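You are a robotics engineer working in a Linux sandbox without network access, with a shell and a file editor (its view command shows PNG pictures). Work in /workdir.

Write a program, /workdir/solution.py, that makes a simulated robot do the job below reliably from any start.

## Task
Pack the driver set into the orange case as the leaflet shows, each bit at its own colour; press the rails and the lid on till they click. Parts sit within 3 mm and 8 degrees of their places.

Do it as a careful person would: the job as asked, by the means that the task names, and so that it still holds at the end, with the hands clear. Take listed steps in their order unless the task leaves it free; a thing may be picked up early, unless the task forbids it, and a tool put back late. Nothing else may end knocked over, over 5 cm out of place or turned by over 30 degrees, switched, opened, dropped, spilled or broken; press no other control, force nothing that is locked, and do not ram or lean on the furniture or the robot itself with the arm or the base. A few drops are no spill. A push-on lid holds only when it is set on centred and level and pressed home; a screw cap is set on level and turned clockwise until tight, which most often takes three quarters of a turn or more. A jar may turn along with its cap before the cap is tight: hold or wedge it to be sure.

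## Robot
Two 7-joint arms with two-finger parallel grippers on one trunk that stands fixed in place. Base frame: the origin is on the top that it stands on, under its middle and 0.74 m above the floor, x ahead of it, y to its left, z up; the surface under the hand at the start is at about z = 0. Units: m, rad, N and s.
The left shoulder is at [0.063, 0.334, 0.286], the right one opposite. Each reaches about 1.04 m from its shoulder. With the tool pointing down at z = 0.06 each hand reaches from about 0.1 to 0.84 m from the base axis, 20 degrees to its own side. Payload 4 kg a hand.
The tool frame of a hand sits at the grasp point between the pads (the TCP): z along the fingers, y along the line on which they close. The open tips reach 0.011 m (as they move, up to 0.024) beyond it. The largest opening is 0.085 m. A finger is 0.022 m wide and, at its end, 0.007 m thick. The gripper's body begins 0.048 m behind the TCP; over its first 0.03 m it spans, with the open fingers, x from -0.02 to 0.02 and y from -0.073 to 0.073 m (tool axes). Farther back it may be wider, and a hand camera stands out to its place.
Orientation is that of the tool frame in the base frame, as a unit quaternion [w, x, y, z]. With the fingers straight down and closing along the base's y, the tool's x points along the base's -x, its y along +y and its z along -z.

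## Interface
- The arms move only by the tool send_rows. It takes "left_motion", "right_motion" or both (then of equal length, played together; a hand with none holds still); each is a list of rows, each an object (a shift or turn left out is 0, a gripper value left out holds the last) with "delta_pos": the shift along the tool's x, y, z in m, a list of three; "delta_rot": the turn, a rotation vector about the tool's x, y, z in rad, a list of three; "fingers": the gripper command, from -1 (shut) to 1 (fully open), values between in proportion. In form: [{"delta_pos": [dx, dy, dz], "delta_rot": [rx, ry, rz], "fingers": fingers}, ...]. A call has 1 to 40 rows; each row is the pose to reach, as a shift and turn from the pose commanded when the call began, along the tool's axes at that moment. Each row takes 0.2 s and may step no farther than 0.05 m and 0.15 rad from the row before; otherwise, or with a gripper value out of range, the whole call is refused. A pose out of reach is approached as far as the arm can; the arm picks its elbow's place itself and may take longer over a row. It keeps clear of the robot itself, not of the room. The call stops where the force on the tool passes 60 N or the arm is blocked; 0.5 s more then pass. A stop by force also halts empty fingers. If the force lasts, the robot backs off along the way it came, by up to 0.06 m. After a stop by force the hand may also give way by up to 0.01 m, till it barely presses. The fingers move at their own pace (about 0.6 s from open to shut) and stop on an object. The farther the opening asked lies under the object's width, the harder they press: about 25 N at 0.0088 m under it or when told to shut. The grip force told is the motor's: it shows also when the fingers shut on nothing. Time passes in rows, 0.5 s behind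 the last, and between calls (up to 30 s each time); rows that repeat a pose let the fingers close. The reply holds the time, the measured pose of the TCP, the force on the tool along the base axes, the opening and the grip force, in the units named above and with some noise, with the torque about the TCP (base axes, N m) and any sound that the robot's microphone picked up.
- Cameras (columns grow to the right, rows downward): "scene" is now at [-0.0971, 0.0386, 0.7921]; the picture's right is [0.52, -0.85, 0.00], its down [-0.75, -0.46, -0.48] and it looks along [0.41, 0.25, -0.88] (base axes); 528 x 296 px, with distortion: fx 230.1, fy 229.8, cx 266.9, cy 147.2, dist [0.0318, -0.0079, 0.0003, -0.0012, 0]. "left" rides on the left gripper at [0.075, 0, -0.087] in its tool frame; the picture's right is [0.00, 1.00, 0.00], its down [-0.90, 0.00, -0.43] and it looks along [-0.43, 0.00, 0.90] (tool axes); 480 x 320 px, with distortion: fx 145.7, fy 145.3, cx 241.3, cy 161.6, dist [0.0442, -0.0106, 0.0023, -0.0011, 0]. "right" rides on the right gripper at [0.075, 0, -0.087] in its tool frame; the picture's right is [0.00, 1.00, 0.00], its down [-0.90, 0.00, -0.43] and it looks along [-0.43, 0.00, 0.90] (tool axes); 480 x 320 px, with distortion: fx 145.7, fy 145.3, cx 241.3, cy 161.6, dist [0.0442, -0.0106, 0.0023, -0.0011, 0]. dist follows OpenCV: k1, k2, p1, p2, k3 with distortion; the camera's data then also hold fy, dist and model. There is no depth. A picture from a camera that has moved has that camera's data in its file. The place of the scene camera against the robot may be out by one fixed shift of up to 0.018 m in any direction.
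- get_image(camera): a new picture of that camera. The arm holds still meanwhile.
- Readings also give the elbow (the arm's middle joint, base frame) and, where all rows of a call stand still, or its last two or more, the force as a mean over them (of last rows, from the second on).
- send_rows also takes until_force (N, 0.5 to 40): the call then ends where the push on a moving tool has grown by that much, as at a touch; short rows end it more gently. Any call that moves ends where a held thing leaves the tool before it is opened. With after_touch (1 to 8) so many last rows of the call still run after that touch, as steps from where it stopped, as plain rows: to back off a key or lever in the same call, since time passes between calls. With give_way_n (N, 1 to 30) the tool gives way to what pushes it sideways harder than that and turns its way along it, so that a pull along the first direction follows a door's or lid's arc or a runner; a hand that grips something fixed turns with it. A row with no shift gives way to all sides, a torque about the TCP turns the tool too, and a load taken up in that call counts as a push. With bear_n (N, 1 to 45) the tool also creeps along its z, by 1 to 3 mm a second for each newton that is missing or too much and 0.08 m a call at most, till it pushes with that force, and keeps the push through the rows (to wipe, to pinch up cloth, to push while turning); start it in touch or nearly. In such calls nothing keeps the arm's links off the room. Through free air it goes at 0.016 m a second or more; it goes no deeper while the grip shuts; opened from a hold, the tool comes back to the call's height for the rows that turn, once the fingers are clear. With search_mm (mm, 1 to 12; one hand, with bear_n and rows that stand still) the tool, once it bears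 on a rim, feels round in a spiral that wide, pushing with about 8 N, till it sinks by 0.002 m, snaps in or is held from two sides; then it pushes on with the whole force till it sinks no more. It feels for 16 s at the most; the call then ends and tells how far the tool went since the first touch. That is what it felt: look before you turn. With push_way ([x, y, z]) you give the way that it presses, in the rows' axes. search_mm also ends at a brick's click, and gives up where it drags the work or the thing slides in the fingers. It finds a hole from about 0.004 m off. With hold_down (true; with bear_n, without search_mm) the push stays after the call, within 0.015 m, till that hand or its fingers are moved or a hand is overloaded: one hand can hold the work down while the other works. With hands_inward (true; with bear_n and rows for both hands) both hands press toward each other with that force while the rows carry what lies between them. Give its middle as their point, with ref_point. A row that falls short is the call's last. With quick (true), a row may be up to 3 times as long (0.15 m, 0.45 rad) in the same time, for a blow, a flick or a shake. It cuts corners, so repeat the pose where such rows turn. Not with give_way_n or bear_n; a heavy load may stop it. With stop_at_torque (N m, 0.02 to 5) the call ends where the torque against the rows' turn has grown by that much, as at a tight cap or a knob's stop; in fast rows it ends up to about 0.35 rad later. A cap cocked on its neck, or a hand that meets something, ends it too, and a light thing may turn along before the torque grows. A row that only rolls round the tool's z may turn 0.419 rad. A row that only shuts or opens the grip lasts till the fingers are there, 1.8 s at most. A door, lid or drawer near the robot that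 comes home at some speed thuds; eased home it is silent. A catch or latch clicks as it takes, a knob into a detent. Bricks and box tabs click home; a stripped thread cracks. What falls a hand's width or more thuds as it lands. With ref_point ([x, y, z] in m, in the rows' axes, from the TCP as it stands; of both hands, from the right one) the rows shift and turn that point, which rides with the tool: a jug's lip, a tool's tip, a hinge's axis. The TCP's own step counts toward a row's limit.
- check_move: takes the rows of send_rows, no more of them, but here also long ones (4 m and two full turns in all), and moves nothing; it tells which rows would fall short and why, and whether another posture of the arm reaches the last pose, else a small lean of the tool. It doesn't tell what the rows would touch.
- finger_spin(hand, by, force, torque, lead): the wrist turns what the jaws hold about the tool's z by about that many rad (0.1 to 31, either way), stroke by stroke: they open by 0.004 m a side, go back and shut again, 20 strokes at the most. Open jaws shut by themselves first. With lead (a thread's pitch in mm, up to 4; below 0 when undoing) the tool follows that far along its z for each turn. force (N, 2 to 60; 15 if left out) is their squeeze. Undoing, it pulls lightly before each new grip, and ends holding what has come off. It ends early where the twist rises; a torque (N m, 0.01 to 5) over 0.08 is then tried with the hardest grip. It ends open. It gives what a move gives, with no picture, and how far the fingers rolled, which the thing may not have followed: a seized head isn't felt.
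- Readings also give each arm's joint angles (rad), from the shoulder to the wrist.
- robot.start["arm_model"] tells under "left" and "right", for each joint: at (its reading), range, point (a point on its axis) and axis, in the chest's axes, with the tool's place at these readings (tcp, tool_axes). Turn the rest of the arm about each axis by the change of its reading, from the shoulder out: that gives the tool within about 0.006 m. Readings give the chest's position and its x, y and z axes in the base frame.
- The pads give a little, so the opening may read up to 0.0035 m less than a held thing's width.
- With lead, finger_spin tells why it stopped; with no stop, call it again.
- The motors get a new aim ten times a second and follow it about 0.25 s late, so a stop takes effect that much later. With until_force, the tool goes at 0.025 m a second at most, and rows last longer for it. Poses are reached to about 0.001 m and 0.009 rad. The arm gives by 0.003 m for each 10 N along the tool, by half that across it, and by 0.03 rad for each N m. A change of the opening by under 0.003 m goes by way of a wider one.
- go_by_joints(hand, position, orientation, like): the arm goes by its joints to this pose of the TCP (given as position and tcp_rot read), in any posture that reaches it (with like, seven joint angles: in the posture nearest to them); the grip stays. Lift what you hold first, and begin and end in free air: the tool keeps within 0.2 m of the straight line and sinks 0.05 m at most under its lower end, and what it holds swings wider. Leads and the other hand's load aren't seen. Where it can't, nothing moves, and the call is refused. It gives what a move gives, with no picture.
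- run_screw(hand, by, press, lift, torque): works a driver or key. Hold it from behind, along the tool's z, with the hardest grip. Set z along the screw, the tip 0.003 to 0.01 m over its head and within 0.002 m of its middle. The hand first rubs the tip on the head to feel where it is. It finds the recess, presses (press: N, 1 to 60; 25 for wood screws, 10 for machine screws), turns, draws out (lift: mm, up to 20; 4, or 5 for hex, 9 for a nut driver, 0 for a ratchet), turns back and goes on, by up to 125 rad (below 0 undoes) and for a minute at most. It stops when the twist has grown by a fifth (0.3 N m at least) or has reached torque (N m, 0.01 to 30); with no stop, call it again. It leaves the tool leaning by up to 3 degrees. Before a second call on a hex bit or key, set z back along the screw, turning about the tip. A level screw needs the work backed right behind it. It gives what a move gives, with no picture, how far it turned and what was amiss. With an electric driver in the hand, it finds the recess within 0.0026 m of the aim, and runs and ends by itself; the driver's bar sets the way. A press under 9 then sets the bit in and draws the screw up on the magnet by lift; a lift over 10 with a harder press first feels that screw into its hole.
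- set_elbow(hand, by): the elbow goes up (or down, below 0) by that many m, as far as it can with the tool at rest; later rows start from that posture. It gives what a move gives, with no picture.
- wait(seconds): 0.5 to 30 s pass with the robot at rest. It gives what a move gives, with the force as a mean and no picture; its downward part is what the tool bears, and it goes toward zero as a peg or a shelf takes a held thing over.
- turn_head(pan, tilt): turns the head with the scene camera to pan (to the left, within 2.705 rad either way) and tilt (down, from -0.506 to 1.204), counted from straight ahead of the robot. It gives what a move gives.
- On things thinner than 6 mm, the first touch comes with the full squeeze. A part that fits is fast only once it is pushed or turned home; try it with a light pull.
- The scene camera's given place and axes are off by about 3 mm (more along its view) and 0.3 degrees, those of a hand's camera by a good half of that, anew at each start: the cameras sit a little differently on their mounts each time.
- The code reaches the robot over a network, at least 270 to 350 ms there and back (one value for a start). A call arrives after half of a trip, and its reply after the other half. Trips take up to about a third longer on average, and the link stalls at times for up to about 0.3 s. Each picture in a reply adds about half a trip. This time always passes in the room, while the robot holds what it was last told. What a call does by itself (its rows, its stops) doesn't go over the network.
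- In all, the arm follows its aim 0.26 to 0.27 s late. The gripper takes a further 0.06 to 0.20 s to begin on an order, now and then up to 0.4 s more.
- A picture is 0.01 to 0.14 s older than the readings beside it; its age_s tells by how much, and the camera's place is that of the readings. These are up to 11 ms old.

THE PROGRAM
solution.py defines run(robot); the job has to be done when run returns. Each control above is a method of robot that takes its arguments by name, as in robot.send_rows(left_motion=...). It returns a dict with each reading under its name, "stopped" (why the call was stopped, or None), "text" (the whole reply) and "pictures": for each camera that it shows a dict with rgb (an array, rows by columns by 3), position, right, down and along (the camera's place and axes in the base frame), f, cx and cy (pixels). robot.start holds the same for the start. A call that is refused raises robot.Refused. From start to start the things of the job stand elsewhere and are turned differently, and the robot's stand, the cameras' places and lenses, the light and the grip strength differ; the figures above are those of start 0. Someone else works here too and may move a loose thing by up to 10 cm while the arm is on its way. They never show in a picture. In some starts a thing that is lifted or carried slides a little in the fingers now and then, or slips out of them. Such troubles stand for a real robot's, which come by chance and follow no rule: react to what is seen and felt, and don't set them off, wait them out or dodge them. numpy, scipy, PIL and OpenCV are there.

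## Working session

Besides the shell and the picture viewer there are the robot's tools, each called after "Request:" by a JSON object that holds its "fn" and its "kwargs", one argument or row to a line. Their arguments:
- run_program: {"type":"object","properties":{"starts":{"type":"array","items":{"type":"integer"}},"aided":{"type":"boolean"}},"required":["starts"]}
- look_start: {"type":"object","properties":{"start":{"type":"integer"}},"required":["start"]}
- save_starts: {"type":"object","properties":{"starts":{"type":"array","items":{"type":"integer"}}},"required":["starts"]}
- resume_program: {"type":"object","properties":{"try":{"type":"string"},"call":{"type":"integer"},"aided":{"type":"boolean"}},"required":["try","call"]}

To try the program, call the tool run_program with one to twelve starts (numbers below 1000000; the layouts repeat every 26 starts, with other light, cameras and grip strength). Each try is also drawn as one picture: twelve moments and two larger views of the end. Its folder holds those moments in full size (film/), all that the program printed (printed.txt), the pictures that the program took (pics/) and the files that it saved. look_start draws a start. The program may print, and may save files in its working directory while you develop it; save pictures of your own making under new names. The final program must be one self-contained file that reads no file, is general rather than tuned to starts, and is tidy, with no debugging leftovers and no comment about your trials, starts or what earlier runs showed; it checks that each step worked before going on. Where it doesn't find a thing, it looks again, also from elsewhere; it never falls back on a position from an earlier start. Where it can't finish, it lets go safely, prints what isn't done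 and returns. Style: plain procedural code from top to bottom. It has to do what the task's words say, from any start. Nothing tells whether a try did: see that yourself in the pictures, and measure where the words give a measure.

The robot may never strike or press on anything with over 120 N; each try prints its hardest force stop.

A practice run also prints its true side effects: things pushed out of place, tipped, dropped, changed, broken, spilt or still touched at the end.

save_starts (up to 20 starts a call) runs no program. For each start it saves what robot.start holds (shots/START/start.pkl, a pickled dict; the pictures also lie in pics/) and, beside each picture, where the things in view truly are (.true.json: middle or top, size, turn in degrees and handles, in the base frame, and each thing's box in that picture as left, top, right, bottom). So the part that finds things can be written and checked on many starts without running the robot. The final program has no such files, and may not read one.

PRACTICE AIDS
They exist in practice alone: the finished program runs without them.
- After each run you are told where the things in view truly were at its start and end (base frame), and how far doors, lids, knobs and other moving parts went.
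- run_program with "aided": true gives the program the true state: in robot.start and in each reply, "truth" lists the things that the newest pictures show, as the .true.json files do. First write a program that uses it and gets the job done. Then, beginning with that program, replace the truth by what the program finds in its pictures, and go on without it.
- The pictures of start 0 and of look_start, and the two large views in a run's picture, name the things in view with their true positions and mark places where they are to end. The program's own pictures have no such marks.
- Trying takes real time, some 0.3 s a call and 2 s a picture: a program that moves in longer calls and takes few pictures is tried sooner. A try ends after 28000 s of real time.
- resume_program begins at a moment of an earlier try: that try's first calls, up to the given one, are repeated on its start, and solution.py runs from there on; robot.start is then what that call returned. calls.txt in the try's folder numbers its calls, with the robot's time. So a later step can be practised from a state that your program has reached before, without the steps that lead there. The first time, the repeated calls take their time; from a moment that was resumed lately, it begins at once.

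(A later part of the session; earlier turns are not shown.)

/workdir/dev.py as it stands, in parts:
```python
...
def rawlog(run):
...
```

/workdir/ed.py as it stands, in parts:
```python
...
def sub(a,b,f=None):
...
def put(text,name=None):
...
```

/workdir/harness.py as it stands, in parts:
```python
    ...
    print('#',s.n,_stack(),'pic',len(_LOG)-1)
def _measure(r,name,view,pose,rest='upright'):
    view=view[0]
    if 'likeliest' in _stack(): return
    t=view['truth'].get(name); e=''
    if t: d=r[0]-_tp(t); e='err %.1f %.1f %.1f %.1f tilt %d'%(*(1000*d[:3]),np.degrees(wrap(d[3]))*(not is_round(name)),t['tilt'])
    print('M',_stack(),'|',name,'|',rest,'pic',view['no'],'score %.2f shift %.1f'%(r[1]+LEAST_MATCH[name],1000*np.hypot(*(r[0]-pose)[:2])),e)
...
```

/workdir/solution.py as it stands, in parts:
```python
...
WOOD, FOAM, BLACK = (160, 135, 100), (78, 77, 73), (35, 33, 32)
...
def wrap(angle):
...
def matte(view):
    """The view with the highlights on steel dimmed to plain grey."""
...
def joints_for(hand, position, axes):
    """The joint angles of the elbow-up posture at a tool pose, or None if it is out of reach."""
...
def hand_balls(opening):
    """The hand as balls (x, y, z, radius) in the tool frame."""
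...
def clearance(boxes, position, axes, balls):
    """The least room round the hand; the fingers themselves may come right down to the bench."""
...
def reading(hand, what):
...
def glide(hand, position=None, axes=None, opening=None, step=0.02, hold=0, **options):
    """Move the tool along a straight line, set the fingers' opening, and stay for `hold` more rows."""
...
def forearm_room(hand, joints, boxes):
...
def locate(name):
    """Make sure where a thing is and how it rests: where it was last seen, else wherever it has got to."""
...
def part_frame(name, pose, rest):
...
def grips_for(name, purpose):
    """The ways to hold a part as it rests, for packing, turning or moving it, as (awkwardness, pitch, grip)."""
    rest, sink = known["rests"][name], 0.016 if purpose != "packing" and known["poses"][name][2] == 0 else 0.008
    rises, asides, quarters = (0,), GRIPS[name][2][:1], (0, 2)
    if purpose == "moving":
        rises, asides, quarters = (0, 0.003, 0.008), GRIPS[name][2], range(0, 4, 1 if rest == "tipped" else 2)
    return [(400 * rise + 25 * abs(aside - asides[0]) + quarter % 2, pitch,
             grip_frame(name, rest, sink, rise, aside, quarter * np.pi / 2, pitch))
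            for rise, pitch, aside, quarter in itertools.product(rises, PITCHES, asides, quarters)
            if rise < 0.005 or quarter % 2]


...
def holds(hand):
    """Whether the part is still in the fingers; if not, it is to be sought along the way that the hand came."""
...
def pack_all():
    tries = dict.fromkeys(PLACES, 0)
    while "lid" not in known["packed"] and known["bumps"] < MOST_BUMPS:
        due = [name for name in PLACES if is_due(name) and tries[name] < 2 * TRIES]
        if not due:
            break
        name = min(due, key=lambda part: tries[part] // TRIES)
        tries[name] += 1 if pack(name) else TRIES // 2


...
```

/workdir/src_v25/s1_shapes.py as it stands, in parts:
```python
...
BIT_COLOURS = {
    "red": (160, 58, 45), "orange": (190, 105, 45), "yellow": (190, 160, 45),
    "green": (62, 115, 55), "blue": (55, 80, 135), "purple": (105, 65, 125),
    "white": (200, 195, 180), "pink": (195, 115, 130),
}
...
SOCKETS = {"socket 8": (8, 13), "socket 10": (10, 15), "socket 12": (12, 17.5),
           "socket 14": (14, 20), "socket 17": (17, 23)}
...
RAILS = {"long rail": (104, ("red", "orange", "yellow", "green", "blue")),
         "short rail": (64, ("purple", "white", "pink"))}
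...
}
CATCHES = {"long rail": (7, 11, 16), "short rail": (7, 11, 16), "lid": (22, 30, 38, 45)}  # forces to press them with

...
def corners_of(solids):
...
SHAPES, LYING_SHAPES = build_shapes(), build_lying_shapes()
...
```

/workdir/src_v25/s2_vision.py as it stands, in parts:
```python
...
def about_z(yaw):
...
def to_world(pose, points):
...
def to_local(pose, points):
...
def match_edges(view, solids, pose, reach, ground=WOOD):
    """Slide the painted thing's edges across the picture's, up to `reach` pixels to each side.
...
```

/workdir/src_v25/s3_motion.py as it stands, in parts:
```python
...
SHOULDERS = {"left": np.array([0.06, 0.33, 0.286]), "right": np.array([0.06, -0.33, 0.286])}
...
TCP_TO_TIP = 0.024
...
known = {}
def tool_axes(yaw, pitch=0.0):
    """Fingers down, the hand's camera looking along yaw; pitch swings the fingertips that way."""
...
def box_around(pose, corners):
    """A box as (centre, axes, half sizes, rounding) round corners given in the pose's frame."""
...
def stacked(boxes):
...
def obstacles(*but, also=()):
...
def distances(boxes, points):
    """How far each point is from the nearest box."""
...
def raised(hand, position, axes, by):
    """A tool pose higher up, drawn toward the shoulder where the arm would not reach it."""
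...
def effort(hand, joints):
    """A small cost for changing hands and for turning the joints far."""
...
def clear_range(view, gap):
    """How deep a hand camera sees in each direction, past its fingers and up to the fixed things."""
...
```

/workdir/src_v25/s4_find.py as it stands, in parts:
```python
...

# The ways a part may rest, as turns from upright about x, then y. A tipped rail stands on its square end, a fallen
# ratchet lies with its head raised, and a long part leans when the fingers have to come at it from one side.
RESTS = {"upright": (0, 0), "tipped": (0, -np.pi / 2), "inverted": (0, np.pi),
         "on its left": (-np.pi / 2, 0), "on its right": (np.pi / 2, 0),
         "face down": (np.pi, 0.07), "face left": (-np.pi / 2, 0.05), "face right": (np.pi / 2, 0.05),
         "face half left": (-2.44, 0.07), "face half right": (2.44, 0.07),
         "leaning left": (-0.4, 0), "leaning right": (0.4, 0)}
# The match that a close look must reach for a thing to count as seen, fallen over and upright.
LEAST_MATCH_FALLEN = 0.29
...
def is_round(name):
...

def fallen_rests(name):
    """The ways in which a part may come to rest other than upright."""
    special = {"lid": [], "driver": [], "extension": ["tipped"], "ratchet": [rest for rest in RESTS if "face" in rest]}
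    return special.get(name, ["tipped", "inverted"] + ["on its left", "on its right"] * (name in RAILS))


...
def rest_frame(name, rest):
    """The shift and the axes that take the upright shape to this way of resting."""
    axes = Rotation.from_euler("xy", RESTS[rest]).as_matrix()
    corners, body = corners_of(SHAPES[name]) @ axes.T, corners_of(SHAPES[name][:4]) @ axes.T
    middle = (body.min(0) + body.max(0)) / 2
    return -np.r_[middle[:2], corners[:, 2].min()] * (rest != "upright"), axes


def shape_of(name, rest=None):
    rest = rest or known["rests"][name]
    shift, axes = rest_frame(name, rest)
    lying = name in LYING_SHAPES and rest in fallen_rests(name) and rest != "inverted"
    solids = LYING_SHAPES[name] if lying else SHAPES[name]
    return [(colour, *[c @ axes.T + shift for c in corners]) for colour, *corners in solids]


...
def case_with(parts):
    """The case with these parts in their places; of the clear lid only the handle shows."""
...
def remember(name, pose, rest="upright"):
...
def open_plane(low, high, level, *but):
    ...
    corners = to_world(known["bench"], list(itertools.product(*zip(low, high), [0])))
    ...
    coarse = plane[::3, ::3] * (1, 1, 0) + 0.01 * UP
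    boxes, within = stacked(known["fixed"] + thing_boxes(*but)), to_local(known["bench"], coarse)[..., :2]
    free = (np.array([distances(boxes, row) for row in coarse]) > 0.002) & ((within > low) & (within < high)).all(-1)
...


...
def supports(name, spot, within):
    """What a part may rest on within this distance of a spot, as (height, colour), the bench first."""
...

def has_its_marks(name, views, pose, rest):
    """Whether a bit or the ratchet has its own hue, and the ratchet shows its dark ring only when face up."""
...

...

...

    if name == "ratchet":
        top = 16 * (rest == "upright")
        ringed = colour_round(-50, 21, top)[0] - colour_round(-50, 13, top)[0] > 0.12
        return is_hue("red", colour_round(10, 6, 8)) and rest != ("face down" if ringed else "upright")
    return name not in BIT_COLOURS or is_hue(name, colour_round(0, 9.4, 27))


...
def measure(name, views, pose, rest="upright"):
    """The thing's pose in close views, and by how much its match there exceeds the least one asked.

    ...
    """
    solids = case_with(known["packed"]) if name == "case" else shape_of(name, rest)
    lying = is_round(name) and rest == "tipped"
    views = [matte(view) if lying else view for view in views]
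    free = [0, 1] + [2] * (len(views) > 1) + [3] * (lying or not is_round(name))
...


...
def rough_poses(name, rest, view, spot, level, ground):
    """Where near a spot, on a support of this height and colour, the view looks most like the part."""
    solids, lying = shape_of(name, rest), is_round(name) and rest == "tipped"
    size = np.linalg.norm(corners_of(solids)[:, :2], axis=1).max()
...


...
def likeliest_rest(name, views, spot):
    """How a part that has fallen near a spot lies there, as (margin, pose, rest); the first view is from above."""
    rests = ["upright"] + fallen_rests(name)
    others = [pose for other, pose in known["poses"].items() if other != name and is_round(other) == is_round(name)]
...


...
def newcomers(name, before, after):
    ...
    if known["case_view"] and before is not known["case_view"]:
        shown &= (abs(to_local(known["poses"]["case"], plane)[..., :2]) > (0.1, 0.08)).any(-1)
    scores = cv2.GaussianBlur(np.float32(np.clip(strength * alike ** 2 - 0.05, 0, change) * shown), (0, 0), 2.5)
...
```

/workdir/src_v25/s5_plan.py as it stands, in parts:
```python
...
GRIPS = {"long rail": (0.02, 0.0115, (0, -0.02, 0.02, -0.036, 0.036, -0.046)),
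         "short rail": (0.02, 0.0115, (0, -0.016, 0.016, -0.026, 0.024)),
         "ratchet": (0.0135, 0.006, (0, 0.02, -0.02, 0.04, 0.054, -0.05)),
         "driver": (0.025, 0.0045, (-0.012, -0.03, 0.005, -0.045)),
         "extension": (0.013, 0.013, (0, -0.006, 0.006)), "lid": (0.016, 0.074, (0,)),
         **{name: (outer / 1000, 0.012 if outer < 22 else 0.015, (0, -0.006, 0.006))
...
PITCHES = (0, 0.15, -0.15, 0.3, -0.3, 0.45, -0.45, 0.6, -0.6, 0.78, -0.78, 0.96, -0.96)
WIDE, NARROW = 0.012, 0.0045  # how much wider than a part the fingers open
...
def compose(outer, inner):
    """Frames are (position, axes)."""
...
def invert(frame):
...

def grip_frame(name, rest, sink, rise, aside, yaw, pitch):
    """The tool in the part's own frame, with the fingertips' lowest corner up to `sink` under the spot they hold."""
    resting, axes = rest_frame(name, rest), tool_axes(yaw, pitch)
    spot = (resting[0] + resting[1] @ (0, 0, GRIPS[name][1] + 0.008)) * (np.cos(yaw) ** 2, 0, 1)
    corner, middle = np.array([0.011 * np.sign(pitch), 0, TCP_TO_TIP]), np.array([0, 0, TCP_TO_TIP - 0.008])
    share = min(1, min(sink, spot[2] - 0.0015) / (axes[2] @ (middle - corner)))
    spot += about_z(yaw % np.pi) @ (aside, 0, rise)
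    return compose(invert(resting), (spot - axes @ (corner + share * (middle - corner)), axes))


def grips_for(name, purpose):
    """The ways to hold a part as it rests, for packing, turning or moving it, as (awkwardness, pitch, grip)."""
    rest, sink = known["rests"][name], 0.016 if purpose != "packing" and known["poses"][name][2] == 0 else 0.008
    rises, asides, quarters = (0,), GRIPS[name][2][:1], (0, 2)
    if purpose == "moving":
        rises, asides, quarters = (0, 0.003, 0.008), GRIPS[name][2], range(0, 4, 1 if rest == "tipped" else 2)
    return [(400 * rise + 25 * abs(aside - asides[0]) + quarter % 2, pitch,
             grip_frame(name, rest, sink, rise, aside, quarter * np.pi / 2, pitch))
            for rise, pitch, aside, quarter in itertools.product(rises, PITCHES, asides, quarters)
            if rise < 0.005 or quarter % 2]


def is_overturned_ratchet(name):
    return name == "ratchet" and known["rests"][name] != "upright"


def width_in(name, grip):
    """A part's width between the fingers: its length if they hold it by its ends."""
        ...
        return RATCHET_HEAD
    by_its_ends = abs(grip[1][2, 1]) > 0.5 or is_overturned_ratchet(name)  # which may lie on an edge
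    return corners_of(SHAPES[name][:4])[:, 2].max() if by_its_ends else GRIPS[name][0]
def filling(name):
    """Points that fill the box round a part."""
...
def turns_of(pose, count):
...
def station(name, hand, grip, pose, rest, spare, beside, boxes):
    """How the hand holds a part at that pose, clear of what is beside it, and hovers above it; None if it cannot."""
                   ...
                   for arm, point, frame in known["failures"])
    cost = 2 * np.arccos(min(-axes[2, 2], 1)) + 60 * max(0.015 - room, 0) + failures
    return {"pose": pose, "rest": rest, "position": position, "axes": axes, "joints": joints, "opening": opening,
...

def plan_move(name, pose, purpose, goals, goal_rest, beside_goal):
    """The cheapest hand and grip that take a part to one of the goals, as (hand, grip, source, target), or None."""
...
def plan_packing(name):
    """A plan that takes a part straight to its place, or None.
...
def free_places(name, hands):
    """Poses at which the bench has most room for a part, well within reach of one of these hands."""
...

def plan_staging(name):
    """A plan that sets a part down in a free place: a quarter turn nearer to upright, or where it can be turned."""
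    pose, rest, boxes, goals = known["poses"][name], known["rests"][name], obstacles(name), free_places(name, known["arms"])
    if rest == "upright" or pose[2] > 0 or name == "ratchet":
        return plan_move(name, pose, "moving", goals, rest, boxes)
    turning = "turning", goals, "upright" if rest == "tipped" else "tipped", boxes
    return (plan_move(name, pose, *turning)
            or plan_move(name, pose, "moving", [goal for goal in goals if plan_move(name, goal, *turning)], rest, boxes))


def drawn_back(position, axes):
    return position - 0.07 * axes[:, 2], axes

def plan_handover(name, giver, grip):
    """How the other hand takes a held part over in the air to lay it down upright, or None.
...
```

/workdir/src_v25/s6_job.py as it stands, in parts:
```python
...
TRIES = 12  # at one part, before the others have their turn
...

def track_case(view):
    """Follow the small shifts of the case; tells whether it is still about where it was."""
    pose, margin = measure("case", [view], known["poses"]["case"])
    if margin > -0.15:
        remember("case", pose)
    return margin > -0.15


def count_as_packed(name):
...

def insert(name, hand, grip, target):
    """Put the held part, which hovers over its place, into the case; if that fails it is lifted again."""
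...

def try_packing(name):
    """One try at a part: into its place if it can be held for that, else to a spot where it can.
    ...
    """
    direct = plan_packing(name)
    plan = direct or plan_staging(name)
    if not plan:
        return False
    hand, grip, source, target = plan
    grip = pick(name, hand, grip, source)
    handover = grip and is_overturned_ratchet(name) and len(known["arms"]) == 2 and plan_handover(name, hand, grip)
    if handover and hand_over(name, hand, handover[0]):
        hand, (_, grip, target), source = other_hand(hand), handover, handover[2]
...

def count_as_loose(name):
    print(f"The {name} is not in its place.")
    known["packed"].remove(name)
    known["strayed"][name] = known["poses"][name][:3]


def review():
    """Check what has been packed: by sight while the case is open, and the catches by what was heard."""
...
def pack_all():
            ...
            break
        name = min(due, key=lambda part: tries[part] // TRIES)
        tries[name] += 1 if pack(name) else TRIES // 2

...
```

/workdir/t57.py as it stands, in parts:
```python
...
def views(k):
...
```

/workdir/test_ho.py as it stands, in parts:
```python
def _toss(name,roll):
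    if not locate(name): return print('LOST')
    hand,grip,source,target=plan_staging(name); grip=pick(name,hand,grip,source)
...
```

```bash
cd /workdir && export OMP_NUM_THREADS=1 && python - <<'E'
from ed import *
import re
s=open('src/s4_find.py').read()
a=s.index('# The ways a part may rest'); b=s.index('# The match that a close look')
s=s[:a]+'''# A rest is how a part stands or lies, as turns from upright about x, then y, in degrees. A tipped rail stands on its
# square end, and an overturned ratchet lies with its head raised.
UPRIGHT, TIPPED, INVERTED, FACE_DOWN = (0, 0), (0, -90), (0, -180), (180, 4)
FALLEN_RESTS = {"lid": [], "driver": [], "extension": [TIPPED],
                "ratchet": [FACE_DOWN, (-90, 3), (90, 3), (-140, 4), (140, 4)],
                **dict.fromkeys(RAILS, [TIPPED, (180, 0), (-90, 0), (90, 0)]),
                **dict.fromkeys([*SOCKETS, *BIT_COLOURS], [TIPPED, INVERTED])}
'''+s[b:]
open('src/s4_find.py','w').write(s)
put('''
def is_on_its_side(name, rest):
    """Whether a round part lies or leans, so that its yaw matters."""
    return is_round(name) and rest not in (UPRIGHT, INVERTED)


def is_overturned_ratchet(name, rest):
    return name == "ratchet" and abs(rest[0]) > 45
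''',name='fallen_rests')
sub('''def is_overturned_ratchet(name):
    return name == "ratchet" and known["rests"][name] != "upright"


''','')
sub('Rotation.from_euler("xy", RESTS[rest]).as_matrix()','Rotation.from_euler("xy", rest, degrees=True).as_matrix()')
sub('''    lying = name in LYING_SHAPES and rest in fallen_rests(name) and rest != "inverted"
    solids = LYING_SHAPES[name] if lying else SHAPES[name]
''','''    solids = LYING_SHAPES[name] if is_on_its_side(name, rest) or is_overturned_ratchet(name, rest) else SHAPES[name]
''')
sub('''        top = 16 * (rest == "upright")
''','''        top = 0 if is_overturned_ratchet(name, rest) else 16
''')
sub('rest != ("face down" if ringed else "upright")','rest[0] != (FACE_DOWN if ringed else UPRIGHT)[0]')
sub('    lying = is_round(name) and rest == "tipped"\n','    lying = is_on_its_side(name, rest)\n')
sub('shape_of(name, rest), is_round(name) and rest == "tipped"','shape_of(name, rest), is_on_its_side(name, rest)')
sub('["upright"] + fallen_rests(name)','[UPRIGHT] + FALLEN_RESTS[name]')
sub('or is_overturned_ratchet(name)  # which','or is_overturned_ratchet(name, known["rests"][name])  # which')
put('''
def grip_frame(name, rest, sink, rise, aside, yaw, pitch):
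    """The tool in the part's own frame, with the fingertips' lowest corner up to `sink` under the spot they hold."""
    resting, axes = rest_frame(name, rest), tool_axes(yaw, pitch)
    spot = (resting[0] + resting[1] @ (0, 0, GRIPS[name][1] + 0.008)) * (np.cos(yaw) ** 2, 0, 1)
    corner, middle = np.array([0.011 * np.sign(pitch), 0, TCP_TO_TIP]), np.array([0, 0, TCP_TO_TIP - 0.008])
    share = min(1, min(sink, spot[2] - 0.0015) / (axes[2] @ (middle - corner)))
    position = spot + about_z(yaw % np.pi) @ (aside, 0, rise) - axes @ (corner + share * (middle - corner))
    position[2] = max(position[2], floor + 0.0015 - axes[2] @ corner)
    return compose(invert(resting), (position, axes))
'''.replace('aside, yaw, pitch):','aside, yaw, pitch, floor=0.0):').replace('''under the spot they hold."""''','''under the spot they hold.

    They keep above `floor`, the height over the part's foot of the rim of a hole that it sits in.
    """'''))
put('''
def grips_for(name, purpose):
    """The ways to hold a part as it rests, for packing, turning or moving it, as (awkwardness, pitch, grip)."""
    pose, rest = known["poses"][name], known["rests"][name]
    sink = 0.016 if purpose != "packing" and pose[2] == 0 else 0.008
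    rises, asides, quarters, floor = (0,), GRIPS[name][2][:1], (0, 2), 0
    if purpose == "moving":
        rises, asides, quarters = (0, 0.003, 0.008), GRIPS[name][2], range(0, 4, 1 if rest == TIPPED else 2)
        floor = supports(name, pose, 0)[-1][0] - pose[2]
    return [(400 * rise + 25 * abs(aside) + quarter % 2, pitch,
             grip_frame(name, rest, sink, rise, aside, quarter * np.pi / 2, pitch, floor))
            for rise, pitch, aside, quarter in itertools.product(rises, PITCHES, asides, quarters)
            if rise < 0.005 or quarter % 2]
''')
put('''
def approaches(name, pose, purpose, boxes):
    """The poses and rests by which the fingers may close on a part, each with how much wider they have to open.

    A long part that they cannot reach squarely is taken leaning, or askew so that they turn it as they close.
    """
    rest = known["rests"][name]
    ways = [(at, rest, 0) for at in turns_of(pose, 24 if is_round(name) and not is_on_its_side(name, rest) else 1)]
    if purpose == "moving" and rest == UPRIGHT and not is_round(name):
        ways += [(pose, (lean, 0), 0) for lean in (-23, 23)]
        ways += [(at, rest, 0.034) for at in pose + [(0, 0, 0, -0.7), (0, 0, 0, 0.7)]
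                 if distances(boxes, to_world(at, filling(name))).min() > 0.005]
    return ways


def plan_move(name, pose, purpose, goals, goal_rest, beside_goal):
    """The cheapest hand and grip that take a part to one of the goals, as (hand, grip, source, target), or None."""
    boxes, grips = obstacles(name), grips_for(name, purpose)
    beside = obstacles(name, "block", "case") if pose[2] > 0.005 else boxes
    ways = approaches(name, pose, purpose, boxes)
    best, least = None, np.inf
    for spare, (awkward, pitch, grip), hand in itertools.product((WIDE, NARROW), grips, known["arms"]):
        awkward += 2 * (spare == NARROW)
        if awkward + 2 * abs(pitch) >= least:
            continue
        sources = [station(name, hand, grip, at, rest, spare + wider, beside, boxes) for at, rest, wider in ways]
        targets = [station(name, hand, grip, at, goal_rest, NARROW, beside_goal, boxes) for at in goals if any(sources)]
        for source, target in itertools.product(filter(None, sources), filter(None, targets)):
            cost = awkward + source["cost"] + target["cost"] + effort(hand, source["joints"])
            cost += 0.05 * abs(source["joints"] - target["joints"]).max()
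            if cost < least:
                best, least = (hand, grip, source, target), cost
    return best
''',name='plan_move')
sub("+ 60 * max(0.015 - room, 0) + failures","+ 60 * max(0.015 - room, 0) + 3 * (spare > WIDE) + failures")
put('''
def plan_staging(name):
    """A plan that sets a part down in a free place: a quarter turn nearer to upright, or where it can be turned."""
    pose, rest = known["poses"][name], known["rests"][name]
    boxes, goals = obstacles(name), free_places(name, known["arms"])
    steady = min([UPRIGHT] + FALLEN_RESTS[name], key=lambda other: abs(np.subtract(other, rest)).sum())
    if rest not in FALLEN_RESTS[name] or pose[2] > 0 or name == "ratchet":
        return plan_move(name, pose, "moving", goals, steady, boxes)
    turning = "turning", goals, UPRIGHT if rest == TIPPED else TIPPED, boxes
    return plan_move(name, pose, *turning) or plan_move(
        name, pose, "moving", [goal for goal in goals if plan_move(name, goal, *turning)], rest, boxes)
''')
sub('''    direct = plan_packing(name)
    plan = direct or plan_staging(name)
    if not plan:
        return False
''','''    direct = plan_packing(name)
    plan = direct or plan_staging(name)
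    if not plan:
        name, plan = make_room_for(name)
    if not plan:
        return False
''')
sub('''    handover = grip and is_overturned_ratchet(name) and len(known["arms"]) == 2 and plan_handover(name, hand, grip)
''','''    overturned = is_overturned_ratchet(name, source["rest"])
    handover = grip and overturned and len(known["arms"]) == 2 and plan_handover(name, hand, grip)
''')
sub('''def count_as_loose(name):
    print(f"The {name} is not in its place.")
    known["packed"].remove(name)
    known["strayed"][name] = known["poses"][name][:3]


''','')
sub('''def insert(name, hand, grip, target):''','''def count_as_loose(name):
    print(f"The {name} has to be packed again.")
    known["packed"].remove(name)
    known["strayed"][name] = known["poses"][name][:3]


def insert(name, hand, grip, target):''')
sub('''def try_packing(name):''','''def make_room_for(name):
    """A packed part that hems a fallen one in and a plan to take it out again, or None for both."""
    gaps = {part: distances(stacked(boxes_of(part)), known["poses"][name][None, :3])[0]
            for part in known["packed"] if part not in CATCHES}
    for part in sorted(gaps, key=gaps.get):
        plan = gaps[part] < 0.025 and plan_staging(part)
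        if plan:
            count_as_loose(part)
            return part, plan
    return None, None


def try_packing(name):''')
put('''
def boxes_of(name):
    slender = name in ("lid", "extension", "ratchet", "driver", *BIT_COLOURS) and name not in known["packed"]
    pieces = [[solid] for solid in shape_of(name)] if slender else [shape_of(name)]
    return [box_around(known["poses"][name], corners_of(piece)) for piece in pieces]


def thing_boxes(*but):
    """Boxes round the things of the job, except the named ones."""
    return [box for name in known["poses"] if name not in but for box in boxes_of(name)]
'''.replace('''("lid", "extension", "ratchet", "driver", *BIT_COLOURS) and name not in known["packed"]''','''("lid", "extension", "ratchet", "driver") or name in BIT_COLOURS and name in known["strayed"]'''),name='thing_boxes')
put('''
def track_case(view):
    """Follow the small shifts of the case; tells whether it is still about there, as far as the view shows it."""
    pose, margin = measure("case", [view], known["poses"]["case"])
    if margin > -0.15:
        remember("case", pose)
    return margin > -0.15 or match_edges(view, case_with(known["packed"]), known["poses"]["case"], 1)["share"] < 0.22
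''')
sub('''        name = min(due, key=lambda part: tries[part] // TRIES)
''','''        in_the_way = [name for name in due if name in known["poses"] and is_near_case(known["poses"][name], 0)]
        name = min(due, key=lambda part: (tries[part] // TRIES, part not in in_the_way))
''')
sub('''def has_its_marks(''','''def is_near_case(spots, within):
    return (abs(to_local(known["poses"]["case"], spots[..., :3])[..., :2]) < CASE_HALVES + within).all(-1)


def has_its_marks(''')
sub('''        shown &= (abs(to_local(known["poses"]["case"], plane)[..., :2]) > (0.1, 0.08)).any(-1)''','''        shown &= ~is_near_case(plane, 0.004)''')
sub('''CATCHES = {''','''CASE_HALVES = np.array([0.098, 0.075])
CATCHES = {''')
for f in ('src/s4_find.py','src/s5_plan.py','src/s6_job.py'):
    s=open(f).read().replace('"upright"','UPRIGHT').replace('"tipped"','TIPPED').replace('"inverted"','INVERTED'); open(f,'w').write(s)
sub("[TIPPED, (180, 0), (-90, 0), (90, 0)]","[TIPPED, INVERTED, (-90, 0), (90, 0)]")
E
sed -i "s/rest='upright'/rest=UPRIGHT/" harness.py
grep -n '"case" in known\|known\["poses"\].pop' src/*.py
```

```text
src/s4_find.py:352:        if "case" in known["poses"] and all(calibrate(hand, views) for hand in known["arms"]):
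src/s4_find.py:493:    known["poses"].pop(name, None)
src/s6_job.py:37:            remember(other, known["poses"].pop(name), known["rests"][name])
src/s6_job.py:304:    if not ("case" in known["poses"] or locate("case")) or not locate(name):
```

```bash
cd /workdir && export OMP_NUM_THREADS=1 && python - <<'E'
from ed import *
sub("25 * abs(aside) +","25 * abs(aside - asides[0]) +")
sub('''    steady = min([UPRIGHT] + FALLEN_RESTS[name], key=lambda other: abs(np.subtract(other, rest)).sum())
''','''    steady = rest[0], min([UPRIGHT] + FALLEN_RESTS[name], key=lambda other: abs(np.subtract(other, rest)).sum())[1]
''')
sub('''    if not ("case" in known["poses"] or locate("case")) or not locate(name):''','''    if not locate(name):''')
sub('''        if not due:
            break
''','''        if not due or not ("case" in known["poses"] or locate("case")):
            break
''')
E
cat > inject2.py <<'E'
# ======== drops over the case, truth-assisted recovery (dev only)
_LIMIT=3000; _ASSIST=True
_DONE=set(); _insert=insert; _RNG=[]
def _dropin(name,hand,grip,target):
    if not _RNG: _RNG.append(np.random.default_rng(int(abs(known['robot'].start['left_position'][0])*1e6+known['robot'].start['pictures']['scene']['rgb'].sum()))); _RNG.append(_RNG[0].integers(3))
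    g=_RNG[0]; group=0 if not is_round(name) else 1 if name not in BIT_COLOURS else 2
    if name not in _DONE:
        _DONE.add(name)
        if g.random()<(0.85 if group==_RNG[1] or name=='lid' else 0.12):
            p,a=known['aims'][hand]; boxes=obstacles(name); balls=np.vstack([hand_balls(0.04),known['load']]); w=GRIPS[name][0]+0.012
            for _ in range(50):
                q=p+np.r_[g.normal(0,0.02,2),g.uniform(0,0.04)]; q[:2]+=(known['poses']['case']-p[[0,1,2,2]])[:2]*g.uniform(0,0.9)*(name in BIT_COLOURS); r=q+np.r_[g.normal(0,0.02,2),0]
                if all(joints_for(hand,x,a) is not None and clearance(boxes,x,a,balls)>0.004 and forearm_room(hand,joints_for(hand,x,a),boxes)>0.01 for x in np.r_[np.linspace(p,r,6)[1:],np.linspace(r,q,6)]): break
            else: q=r=p
            glide(hand,r); glide(hand,q,opening=w,step=0.008,hold=2); glide(hand,opening=0); glide(hand,opening=0,hold=3)
            print('DROP',name,'at',reading(hand,'position'))
            if not holds(hand): return
    return _insert(name,hand,grip,target)
insert=_dropin
def _true_rest(name,views,t):
    "pose and rest from the true centre and tilt; the way that it tilts comes from the pictures"
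    opts=[]; T=t['tilt']
    for az in np.arange(0,360,10 if 4<T<176 else 360):
        if is_round(name): yaw=np.radians(az); rest=(0,-T if min(abs(T-x) for x in(0,90,180))>8 else -90*round(T/90))
        else:
            n=np.array([np.sin(np.radians(T))*np.cos(np.radians(az)),np.sin(np.radians(T))*np.sin(np.radians(az)),np.cos(np.radians(T))]); yaw=np.radians(t['yaw'])
            rest=(int(round(np.degrees(np.arctan2(n[1],n[2])))),int(round(-np.degrees(np.arcsin(n[0])))))
            if name=='driver': rest=(0,rest[1])
            for b in [UPRIGHT]+FALLEN_RESTS[name]:
                if abs((np.subtract(b,rest)+180)%360-180).max()<5: rest=b
        c=corners_of(SHAPES[name]); f=part_frame(name,np.r_[0,0,0,yaw],rest); pose=np.r_[t['centre']-(f[0]+f[1]@((c.min(0)+c.max(0))/2)),yaw]
        if pose[2]<0.002: pose[2]=0
        opts.append((np.concatenate([match_edges(matte(v) if is_on_its_side(name,rest) else v,shape_of(name,rest),pose,1,FOAM)['alike'] for v in views]+[[0]]).mean(),pose,rest))
    return max(opts,key=lambda o:o[0])
if _ASSIST:
    _lr0=likeliest_rest; _nc0=newcomers
    def _incase(t): return t and is_near_case(np.array(t['centre']),0.004+0.06*(t['tilt']%90 not in(0,1,89) or t['foot_top_z'][0]>0.004))
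    def likeliest_rest(name,views,spot):
        t=([v['truth'][name] for v in views if name in v['truth']] or [None])[-1]
        if not _incase(t): return _lr0(name,views,spot)
        if np.hypot(*(t['centre']-spot[:3])[:2])>0.06: return -1,None,None
        r=_true_rest(name,views,t); print('TRUE',name,'|',len(views),'pic',views[0]['no'],'score %.2f'%r[0],r[2],np.round(1000*to_local(known['poses']['case'],r[1][:3])),'yaw %d'%np.degrees(wrap(r[1][3]-known['poses']['case'][3])),'tilt',t['tilt']); return 1,r[1],r[2]
    def newcomers(name,a,b):
        r=_nc0(name,a,b); t=b['truth'].get(name)
        return [np.array(t['centre'])] if _incase(t) else r
E
cat src/s*.py harness.py inject2.py > solution.py && python -c "import solution" && cat t53.py | head -30
```

```text
from dev import *
import copy,collections,os
START=pickle.load(open(sorted(glob.glob('shots/*/start.pkl'))[0],'rb'))
class Fake: start=START
def states():
    if os.path.exists('tmp/st26.pkl'): return pickle.load(open('tmp/st26.pkl','rb'))
    S={}
    for f in sorted(glob.glob('runs/0[12]*/out.pkl'),reverse=True):
        run=f.split('/')[1]; lay=int(run.split('start')[1])%26
        if lay in S or run<'015': continue
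        L=[p for p in rawlog(run) if p.get('stack','').startswith('pick')]
        if L: S[lay]=L[0]['state']
    pickle.dump(S,open('tmp/st26.pkl','wb')); return S
def load(s): known.clear(); known.update(copy.deepcopy(s)); known['robot']=Fake(); known['failures']=[]
def job(lay):
    g=np.random.default_rng(lay); out=[]
    for k,name in enumerate(PLACES):
        if name in BIT_COLOURS: continue
        for rep in range(3):
            load(S[lay])
            if name not in known['poses']: continue
            known['packed']=list(PLACES)[:k]; remember('case',known['poses']['case'])
            fixed=known['fixed']; known['fixed']=[(b[0],b[1],b[2],b[3]-0.01) for b in fixed]; boxes=obstacles(name); known['fixed']=fixed
            for _ in range(50):
                a=g.uniform(0,7); p=known['poses'][name]+np.r_[g.uniform(0.05,0.1)*np.array([np.cos(a),np.sin(a)]),0,0]
                pts=to_world(p,filling(name))
                if distances(boxes,pts).min()>0.002 and pts[:,0].min()>-0.02: break
            else: continue
            known['poses'][name]=p
            out.append((lay,name,p,bool(plan_packing(name) or plan_staging(name))))
```

```bash
cd /workdir && export OMP_NUM_THREADS=1 && cat >> dev.py <<'E'
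import copy
class Fake: start=pickle.load(open('/workdir/shots/0/start.pkl','rb'))
OLD={"upright":(0,0),"tipped":(0,-90),"inverted":(0,-180),"on its left":(-90,0),"on its right":(90,0),"face down":(180,4),"face left":(-90,3),"face right":(90,3),"face half left":(-140,4),"face half right":(140,4)}
def load(s):
    known.clear(); known.update(copy.deepcopy(s)); known['robot']=Fake(); known['rests']={n:OLD.get(r,r) for n,r in known['rests'].items()}
    for k,x in dict(unfound=[],arms=list(SHOULDERS),bumps=0,case_view=None).items(): known.setdefault(k,x)
    if 'bench' not in known and 'case' in known['poses']: known['bench']=np.array([0.74,known['poses']['case'][1],0,0])
def at(v):
    load(v['state'])
    if 'range' not in v: v['range']=clear_range(v,0 if known['held'] else reading(v['camera'],'gripper_width'))
    return v
def showplan(r): return r and (r[0],'pitch',[round(float(np.arcsin(-s['axes'][2,0])),2) for s in r[2:]],'cost',[round(float(s['cost']),2) for s in r[2:]],'open %.3f'%r[2]['opening'],r[2]['pose'],r[3]['pose'],r[2]['rest'],r[3]['rest'],'z %.4f'%r[2]['position'][2])
E
cat > t64.py <<'E'
from dev import *
L=rawlog('025_start47'); p=[p for p in L if p['stack'].startswith('pick')][0]; load(p['state'])
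t=time.time(); print(showplan(plan_staging('long rail')),time.time()-t)
load(L[-1]['state']); t=time.time(); print(showplan(plan_packing('lid')),showplan(plan_staging('lid')),time.time()-t)
L=rawlog('023_start130'); load(L[161]['state']); print(known['packed'],known['rests']['purple'],to_local(known['poses']['case'],known['poses']['purple'][:3])*1000)
for _ in range(4):
    t=time.time(); r=plan_staging('purple'); print('purple',showplan(r),time.time()-t)
    if r: break
    n,r=make_room_for('purple'); print(n,showplan(r))
    if not r: break
    remember(n,r[3]['pose'])
L=rawlog('025_start75'); load(L[85]['state'])
for rest in ((0,-45),(0,-135),(0,-180),(0,-22)):
    remember('socket 10',np.array([0.778,0.529,0.01,2.4]),rest); t=time.time(); print(showplan(plan_staging('socket 10')),time.time()-t)
E
python t64.py; python seg.py 025_start49 lid 200 "PLAN|track|left the|touch|slip"
```

```text
('left', 'pitch', [-0.78, -0.78], 'cost', [4.56, 1.56], 'open 0.066', array([0.75, 0.86, 0.  , 3.07]), array([0.45, 0.14, 0.  , 1.05]), (0, 0), (0, 0), 'z 0.0309') 3.0966665744781494
None ('left', 'pitch', [-0.78, -0.78], 'cost', [1.56, 1.56], 'open 0.028', array([0.9 , 0.73, 0.  , 0.68]), array([0.44, 0.41, 0.  , 2.09]), (0, 0), (0, 0), 'z 0.0934') 3.0146524906158447
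PLAN lid None
PLAN lid ('left' 'pitch' [-.55 -.6] 'cost' [1.41 1.2] 'lift' [.06 .04] array([.9014 .7179 . .8129]) array([.4718 .4156 . 1.5708]) 'leaning left' 'upright')
PLAN lid None
PLAN lid ('left' 'pitch' [.55 .6] 'cost' [1.41 1.2] 'lift' [.06 .04] array([.9015 .7179 . .8132]) array([.4718 .4156 . 1.5708]) 'leaning left' 'upright')
PLAN lid None
PLAN lid ('left' 'pitch' [-.78 -.78] 'cost' [1.56 1.56] 'lift' [.04 .04] array([.9018 .7172 . .8133]) array([.4718 .4156 . 1.5708]) 'upright' 'upright')
475 set_down>lower l 1173.0 [.4717 .4042 .0928] [-.5 .1 -3.2] .0158 touch
PLAN lid ('left' 'pitch' [.15 .15] 'cost' [.3 .3] 'lift' [.04 .1] array([.4717 .4156 . 4.7109]) array([.7559 .5236 .01 3.9227]) 'upright' 'upright')
M insert>track_case | case pic 122 score .51 shift .5 err -.2 .2 -.0 -.2 tilt 0
498 F>lower l 1237.5 [.7549 .5231 .1113] [.3 .5 -1.6] .0156 touchTraceback (most recent call last):
  File "/workdir/t64.py", line 5, in <module>
    L=rawlog('023_start130'); load(L[161]['state']); print(known['packed'],known['rests']['purple'],to_local(known['poses']['case'],known['poses']['purple'][:3])*1000)
                                                                                                                                    ~~~~~~~~~~~~~~^^^^^^^^^^
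KeyError: 'purple'
```

```bash
cd /workdir && export OMP_NUM_THREADS=1 && sed -i "s/load(L\[161\]\['state'\])/load([p for p in L[161:] if 'purple' in p['state']['poses']][0]['state'])/" t64.py; python t64.py | tail -n +3; python seg.py 025_start49 lid 26 | tail -n 22
```

```text
['long rail', 'short rail', 'ratchet', 'driver', 'socket 8', 'socket 10', 'socket 12', 'socket 14', 'socket 17', 'extension', 'red', 'orange', 'yellow', 'green', 'blue'] (0, -90) [-65.46   5.98  20.  ]
purple None 0.5645143985748291
The socket 8 has to be packed again.
socket 8 ('left', 'pitch', [0.45, 0.45], 'cost', [1.74, 0.9], 'open 0.025', array([0.36, 0.19, 0.01, 3.83]), array([0.28, 0.08, 0.  , 3.67]), (0, 0), (0, 0), 'z 0.0484')
purple ('right', 'pitch', [0.45, 0.45], 'cost', [1.79, 0.9], 'open 0.024', array([0.37, 0.2 , 0.02, 2.77]), array([0.34, 0.  , 0.  , 2.09]), (0, -90), (0, -90), 'z 0.0509') 0.5024280548095703
None 0.29097771644592285
None 0.2598700523376465
('left', 'pitch', [-0.15, -0.15], 'cost', [0.77, 0.3], 'open 0.027', array([0.78, 0.53, 0.01, 2.66]), array([0.48, 0.13, 0.  , 1.05]), (0, -180), (0, -180), 'z 0.0469') 2.908663034439087
('left', 'pitch', [-0.15, -0.53], 'cost', [0.86, 1.07], 'open 0.027', array([0.78, 0.53, 0.01, 2.4 ]), array([0.48, 0.13, 0.  , 1.05]), (0, -22), (0, 0), 'z 0.0487') 1.486072063446045
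PLAN lid ('left' 'pitch' [-.55 -.6] 'cost' [1.41 1.2] 'lift' [.06 .04] array([.9014 .7179 . .8129]) array([.4718 .4156 . 1.5708]) 'leaning left' 'upright')
445 pick>travel l 109.8 [.8783 .7285 .1775] [.7 .4 .8] .0299 
446 pick l 1092.3 [.8783 .7282 .1766] [-1.5 .6 .4] .0279 
447 pick pic 111
448 pick l 1096.2 [.8772 .7283 .1172] [-.6 .1 .4] .0279 
449 pick l 1097.7 [.8772 .7283 .117] [.2 .3 -.9] .0 
450 pick>let_go l 1099.0 [.8772 .7283 .117] [-.9 .7 .0] .0281 
451 pick>let_go l 1101.1 [.8775 .7266 .1758] [-.3 -.3 -.8] .0281 
452 inspect>L l 1103.1 [.8351 .6799 .1563] [-.2 -.4 -.2] .0281 
453 inspect>look_at pic 112
M inspect | lid pic 112 score .53 shift .1 err .5 .9 .0 179.6 tilt 0
PLAN lid None
PLAN lid ('left' 'pitch' [.55 .6] 'cost' [1.41 1.2] 'lift' [.06 .04] array([.9015 .7179 . .8132]) array([.4718 .4156 . 1.5708]) 'leaning left' 'upright')
454 pick>travel l 1116.2 [.8779 .7283 .1766] [.4 .9 -.1] .0281 
455 pick l 1117.3 [.8781 .7281 .177] [.6 .7 -.3] .0281 
456 pick pic 113
M pick>still_there | lid pic 113 score .45 shift 2.1 err 2.4 2.0 .0 179.7 tilt 0
457 pick l 1121.3 [.8789 .7282 .1164] [-.4 .5 .1] .0281 
458 pick l 1122.8 [.8792 .7281 .1172] [.8 .2 -.3] .0 
459 pick>let_go l 1124.2 [.8791 .7281 .117] [.1 .9 .0] .028 
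460 pick>let_go l 1126.3 [.8781 .7275 .1774] [-.6 -.6 .2] .028 
461 inspect>L l 1133.3 [.8251 .718 .1557] [-.3 -.7 -.1] .028 
```

```bash
cd /workdir && export OMP_NUM_THREADS=1 && python - <<'E'
from ed import *
put('''
def approaches(name, pose, purpose, beside):
    """The poses and rests by which the fingers may close on a part, each with how much wider they have to open.

    A long part that they cannot reach squarely is taken leaning, or askew so that they turn it as they close.
    """
    rest = known["rests"][name]
    if is_round(name) and not is_on_its_side(name, rest):
        return [(at, rest, 0) for at in turns_of(pose, 24)]
    ways = [(pose, rest, 0)]
    if purpose == "moving":
        ways += [(pose, (lean, 0), 0) for lean in (-23, 23) if rest == UPRIGHT and name != "lid"]
        ways += [(pose + (0, 0, 0, turn), rest, 0.05 * abs(turn)) for turn in (-0.35, 0.35, -0.7, 0.7)
                 if distances(beside, to_world(pose + (0, 0, 0, turn), corners_of(shape_of(name)))).min() > 0.002]
    return ways
''')
sub("approaches(name, pose, purpose, boxes)","approaches(name, pose, purpose, beside)")
sub("+ 3 * (spare > WIDE) + failures","+ 150 * max(spare - WIDE, 0) + failures")
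E
python t64.py | cut -c1-170;  cat src/s*.py harness.py inject2.py > solution.py
```

```text
('left', 'pitch', [-0.78, -0.78], 'cost', [6.81, 1.56], 'open 0.067', array([0.75, 0.86, 0.  , 3.07]), array([0.45, 0.14, 0.  , 1.05]), (0, 0), (0, 0), 'z 0.0309') 3.3019
None ('left', 'pitch', [-0.78, -0.78], 'cost', [1.56, 1.56], 'open 0.028', array([0.9 , 0.73, 0.  , 0.68]), array([0.44, 0.41, 0.  , 2.09]), (0, 0), (0, 0), 'z 0.0934') 2
['long rail', 'short rail', 'ratchet', 'driver', 'socket 8', 'socket 10', 'socket 12', 'socket 14', 'socket 17', 'extension', 'red', 'orange', 'yellow', 'green', 'blue'] 
purple None 0.48265862464904785
The socket 8 has to be packed again.
socket 8 ('left', 'pitch', [0.45, 0.45], 'cost', [1.74, 0.9], 'open 0.025', array([0.36, 0.19, 0.01, 3.83]), array([0.28, 0.08, 0.  , 3.67]), (0, 0), (0, 0), 'z 0.0484')
purple ('right', 'pitch', [0.45, 0.45], 'cost', [1.79, 0.9], 'open 0.024', array([0.37, 0.2 , 0.02, 2.77]), array([0.34, 0.  , 0.  , 2.09]), (0, -90), (0, -90), 'z 0.0509
('left', 'pitch', [-0.15, -0.94], 'cost', [3.53, 1.87], 'open 0.044', array([0.78, 0.53, 0.01, 2.75]), array([0.47, 0.25, 0.  , 1.05]), (0, -45), (0, 0), 'z 0.0469') 1.47
('left', 'pitch', [-0.15, -0.94], 'cost', [3.53, 1.87], 'open 0.044', array([0.78, 0.53, 0.01, 2.75]), array([0.47, 0.25, 0.  , 1.57]), (0, -135), (0, -90), 'z 0.0469') 1
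('left', 'pitch', [-0.15, -0.15], 'cost', [0.77, 0.3], 'open 0.027', array([0.78, 0.53, 0.01, 2.66]), array([0.48, 0.13, 0.  , 1.05]), (0, -180), (0, -180), 'z 0.0469') 3
('left', 'pitch', [-0.15, -0.53], 'cost', [0.86, 1.07], 'open 0.027', array([0.78, 0.53, 0.01, 2.4 ]), array([0.48, 0.13, 0.  , 1.05]), (0, -22), (0, 0), 'z 0.0487') 2.09
```

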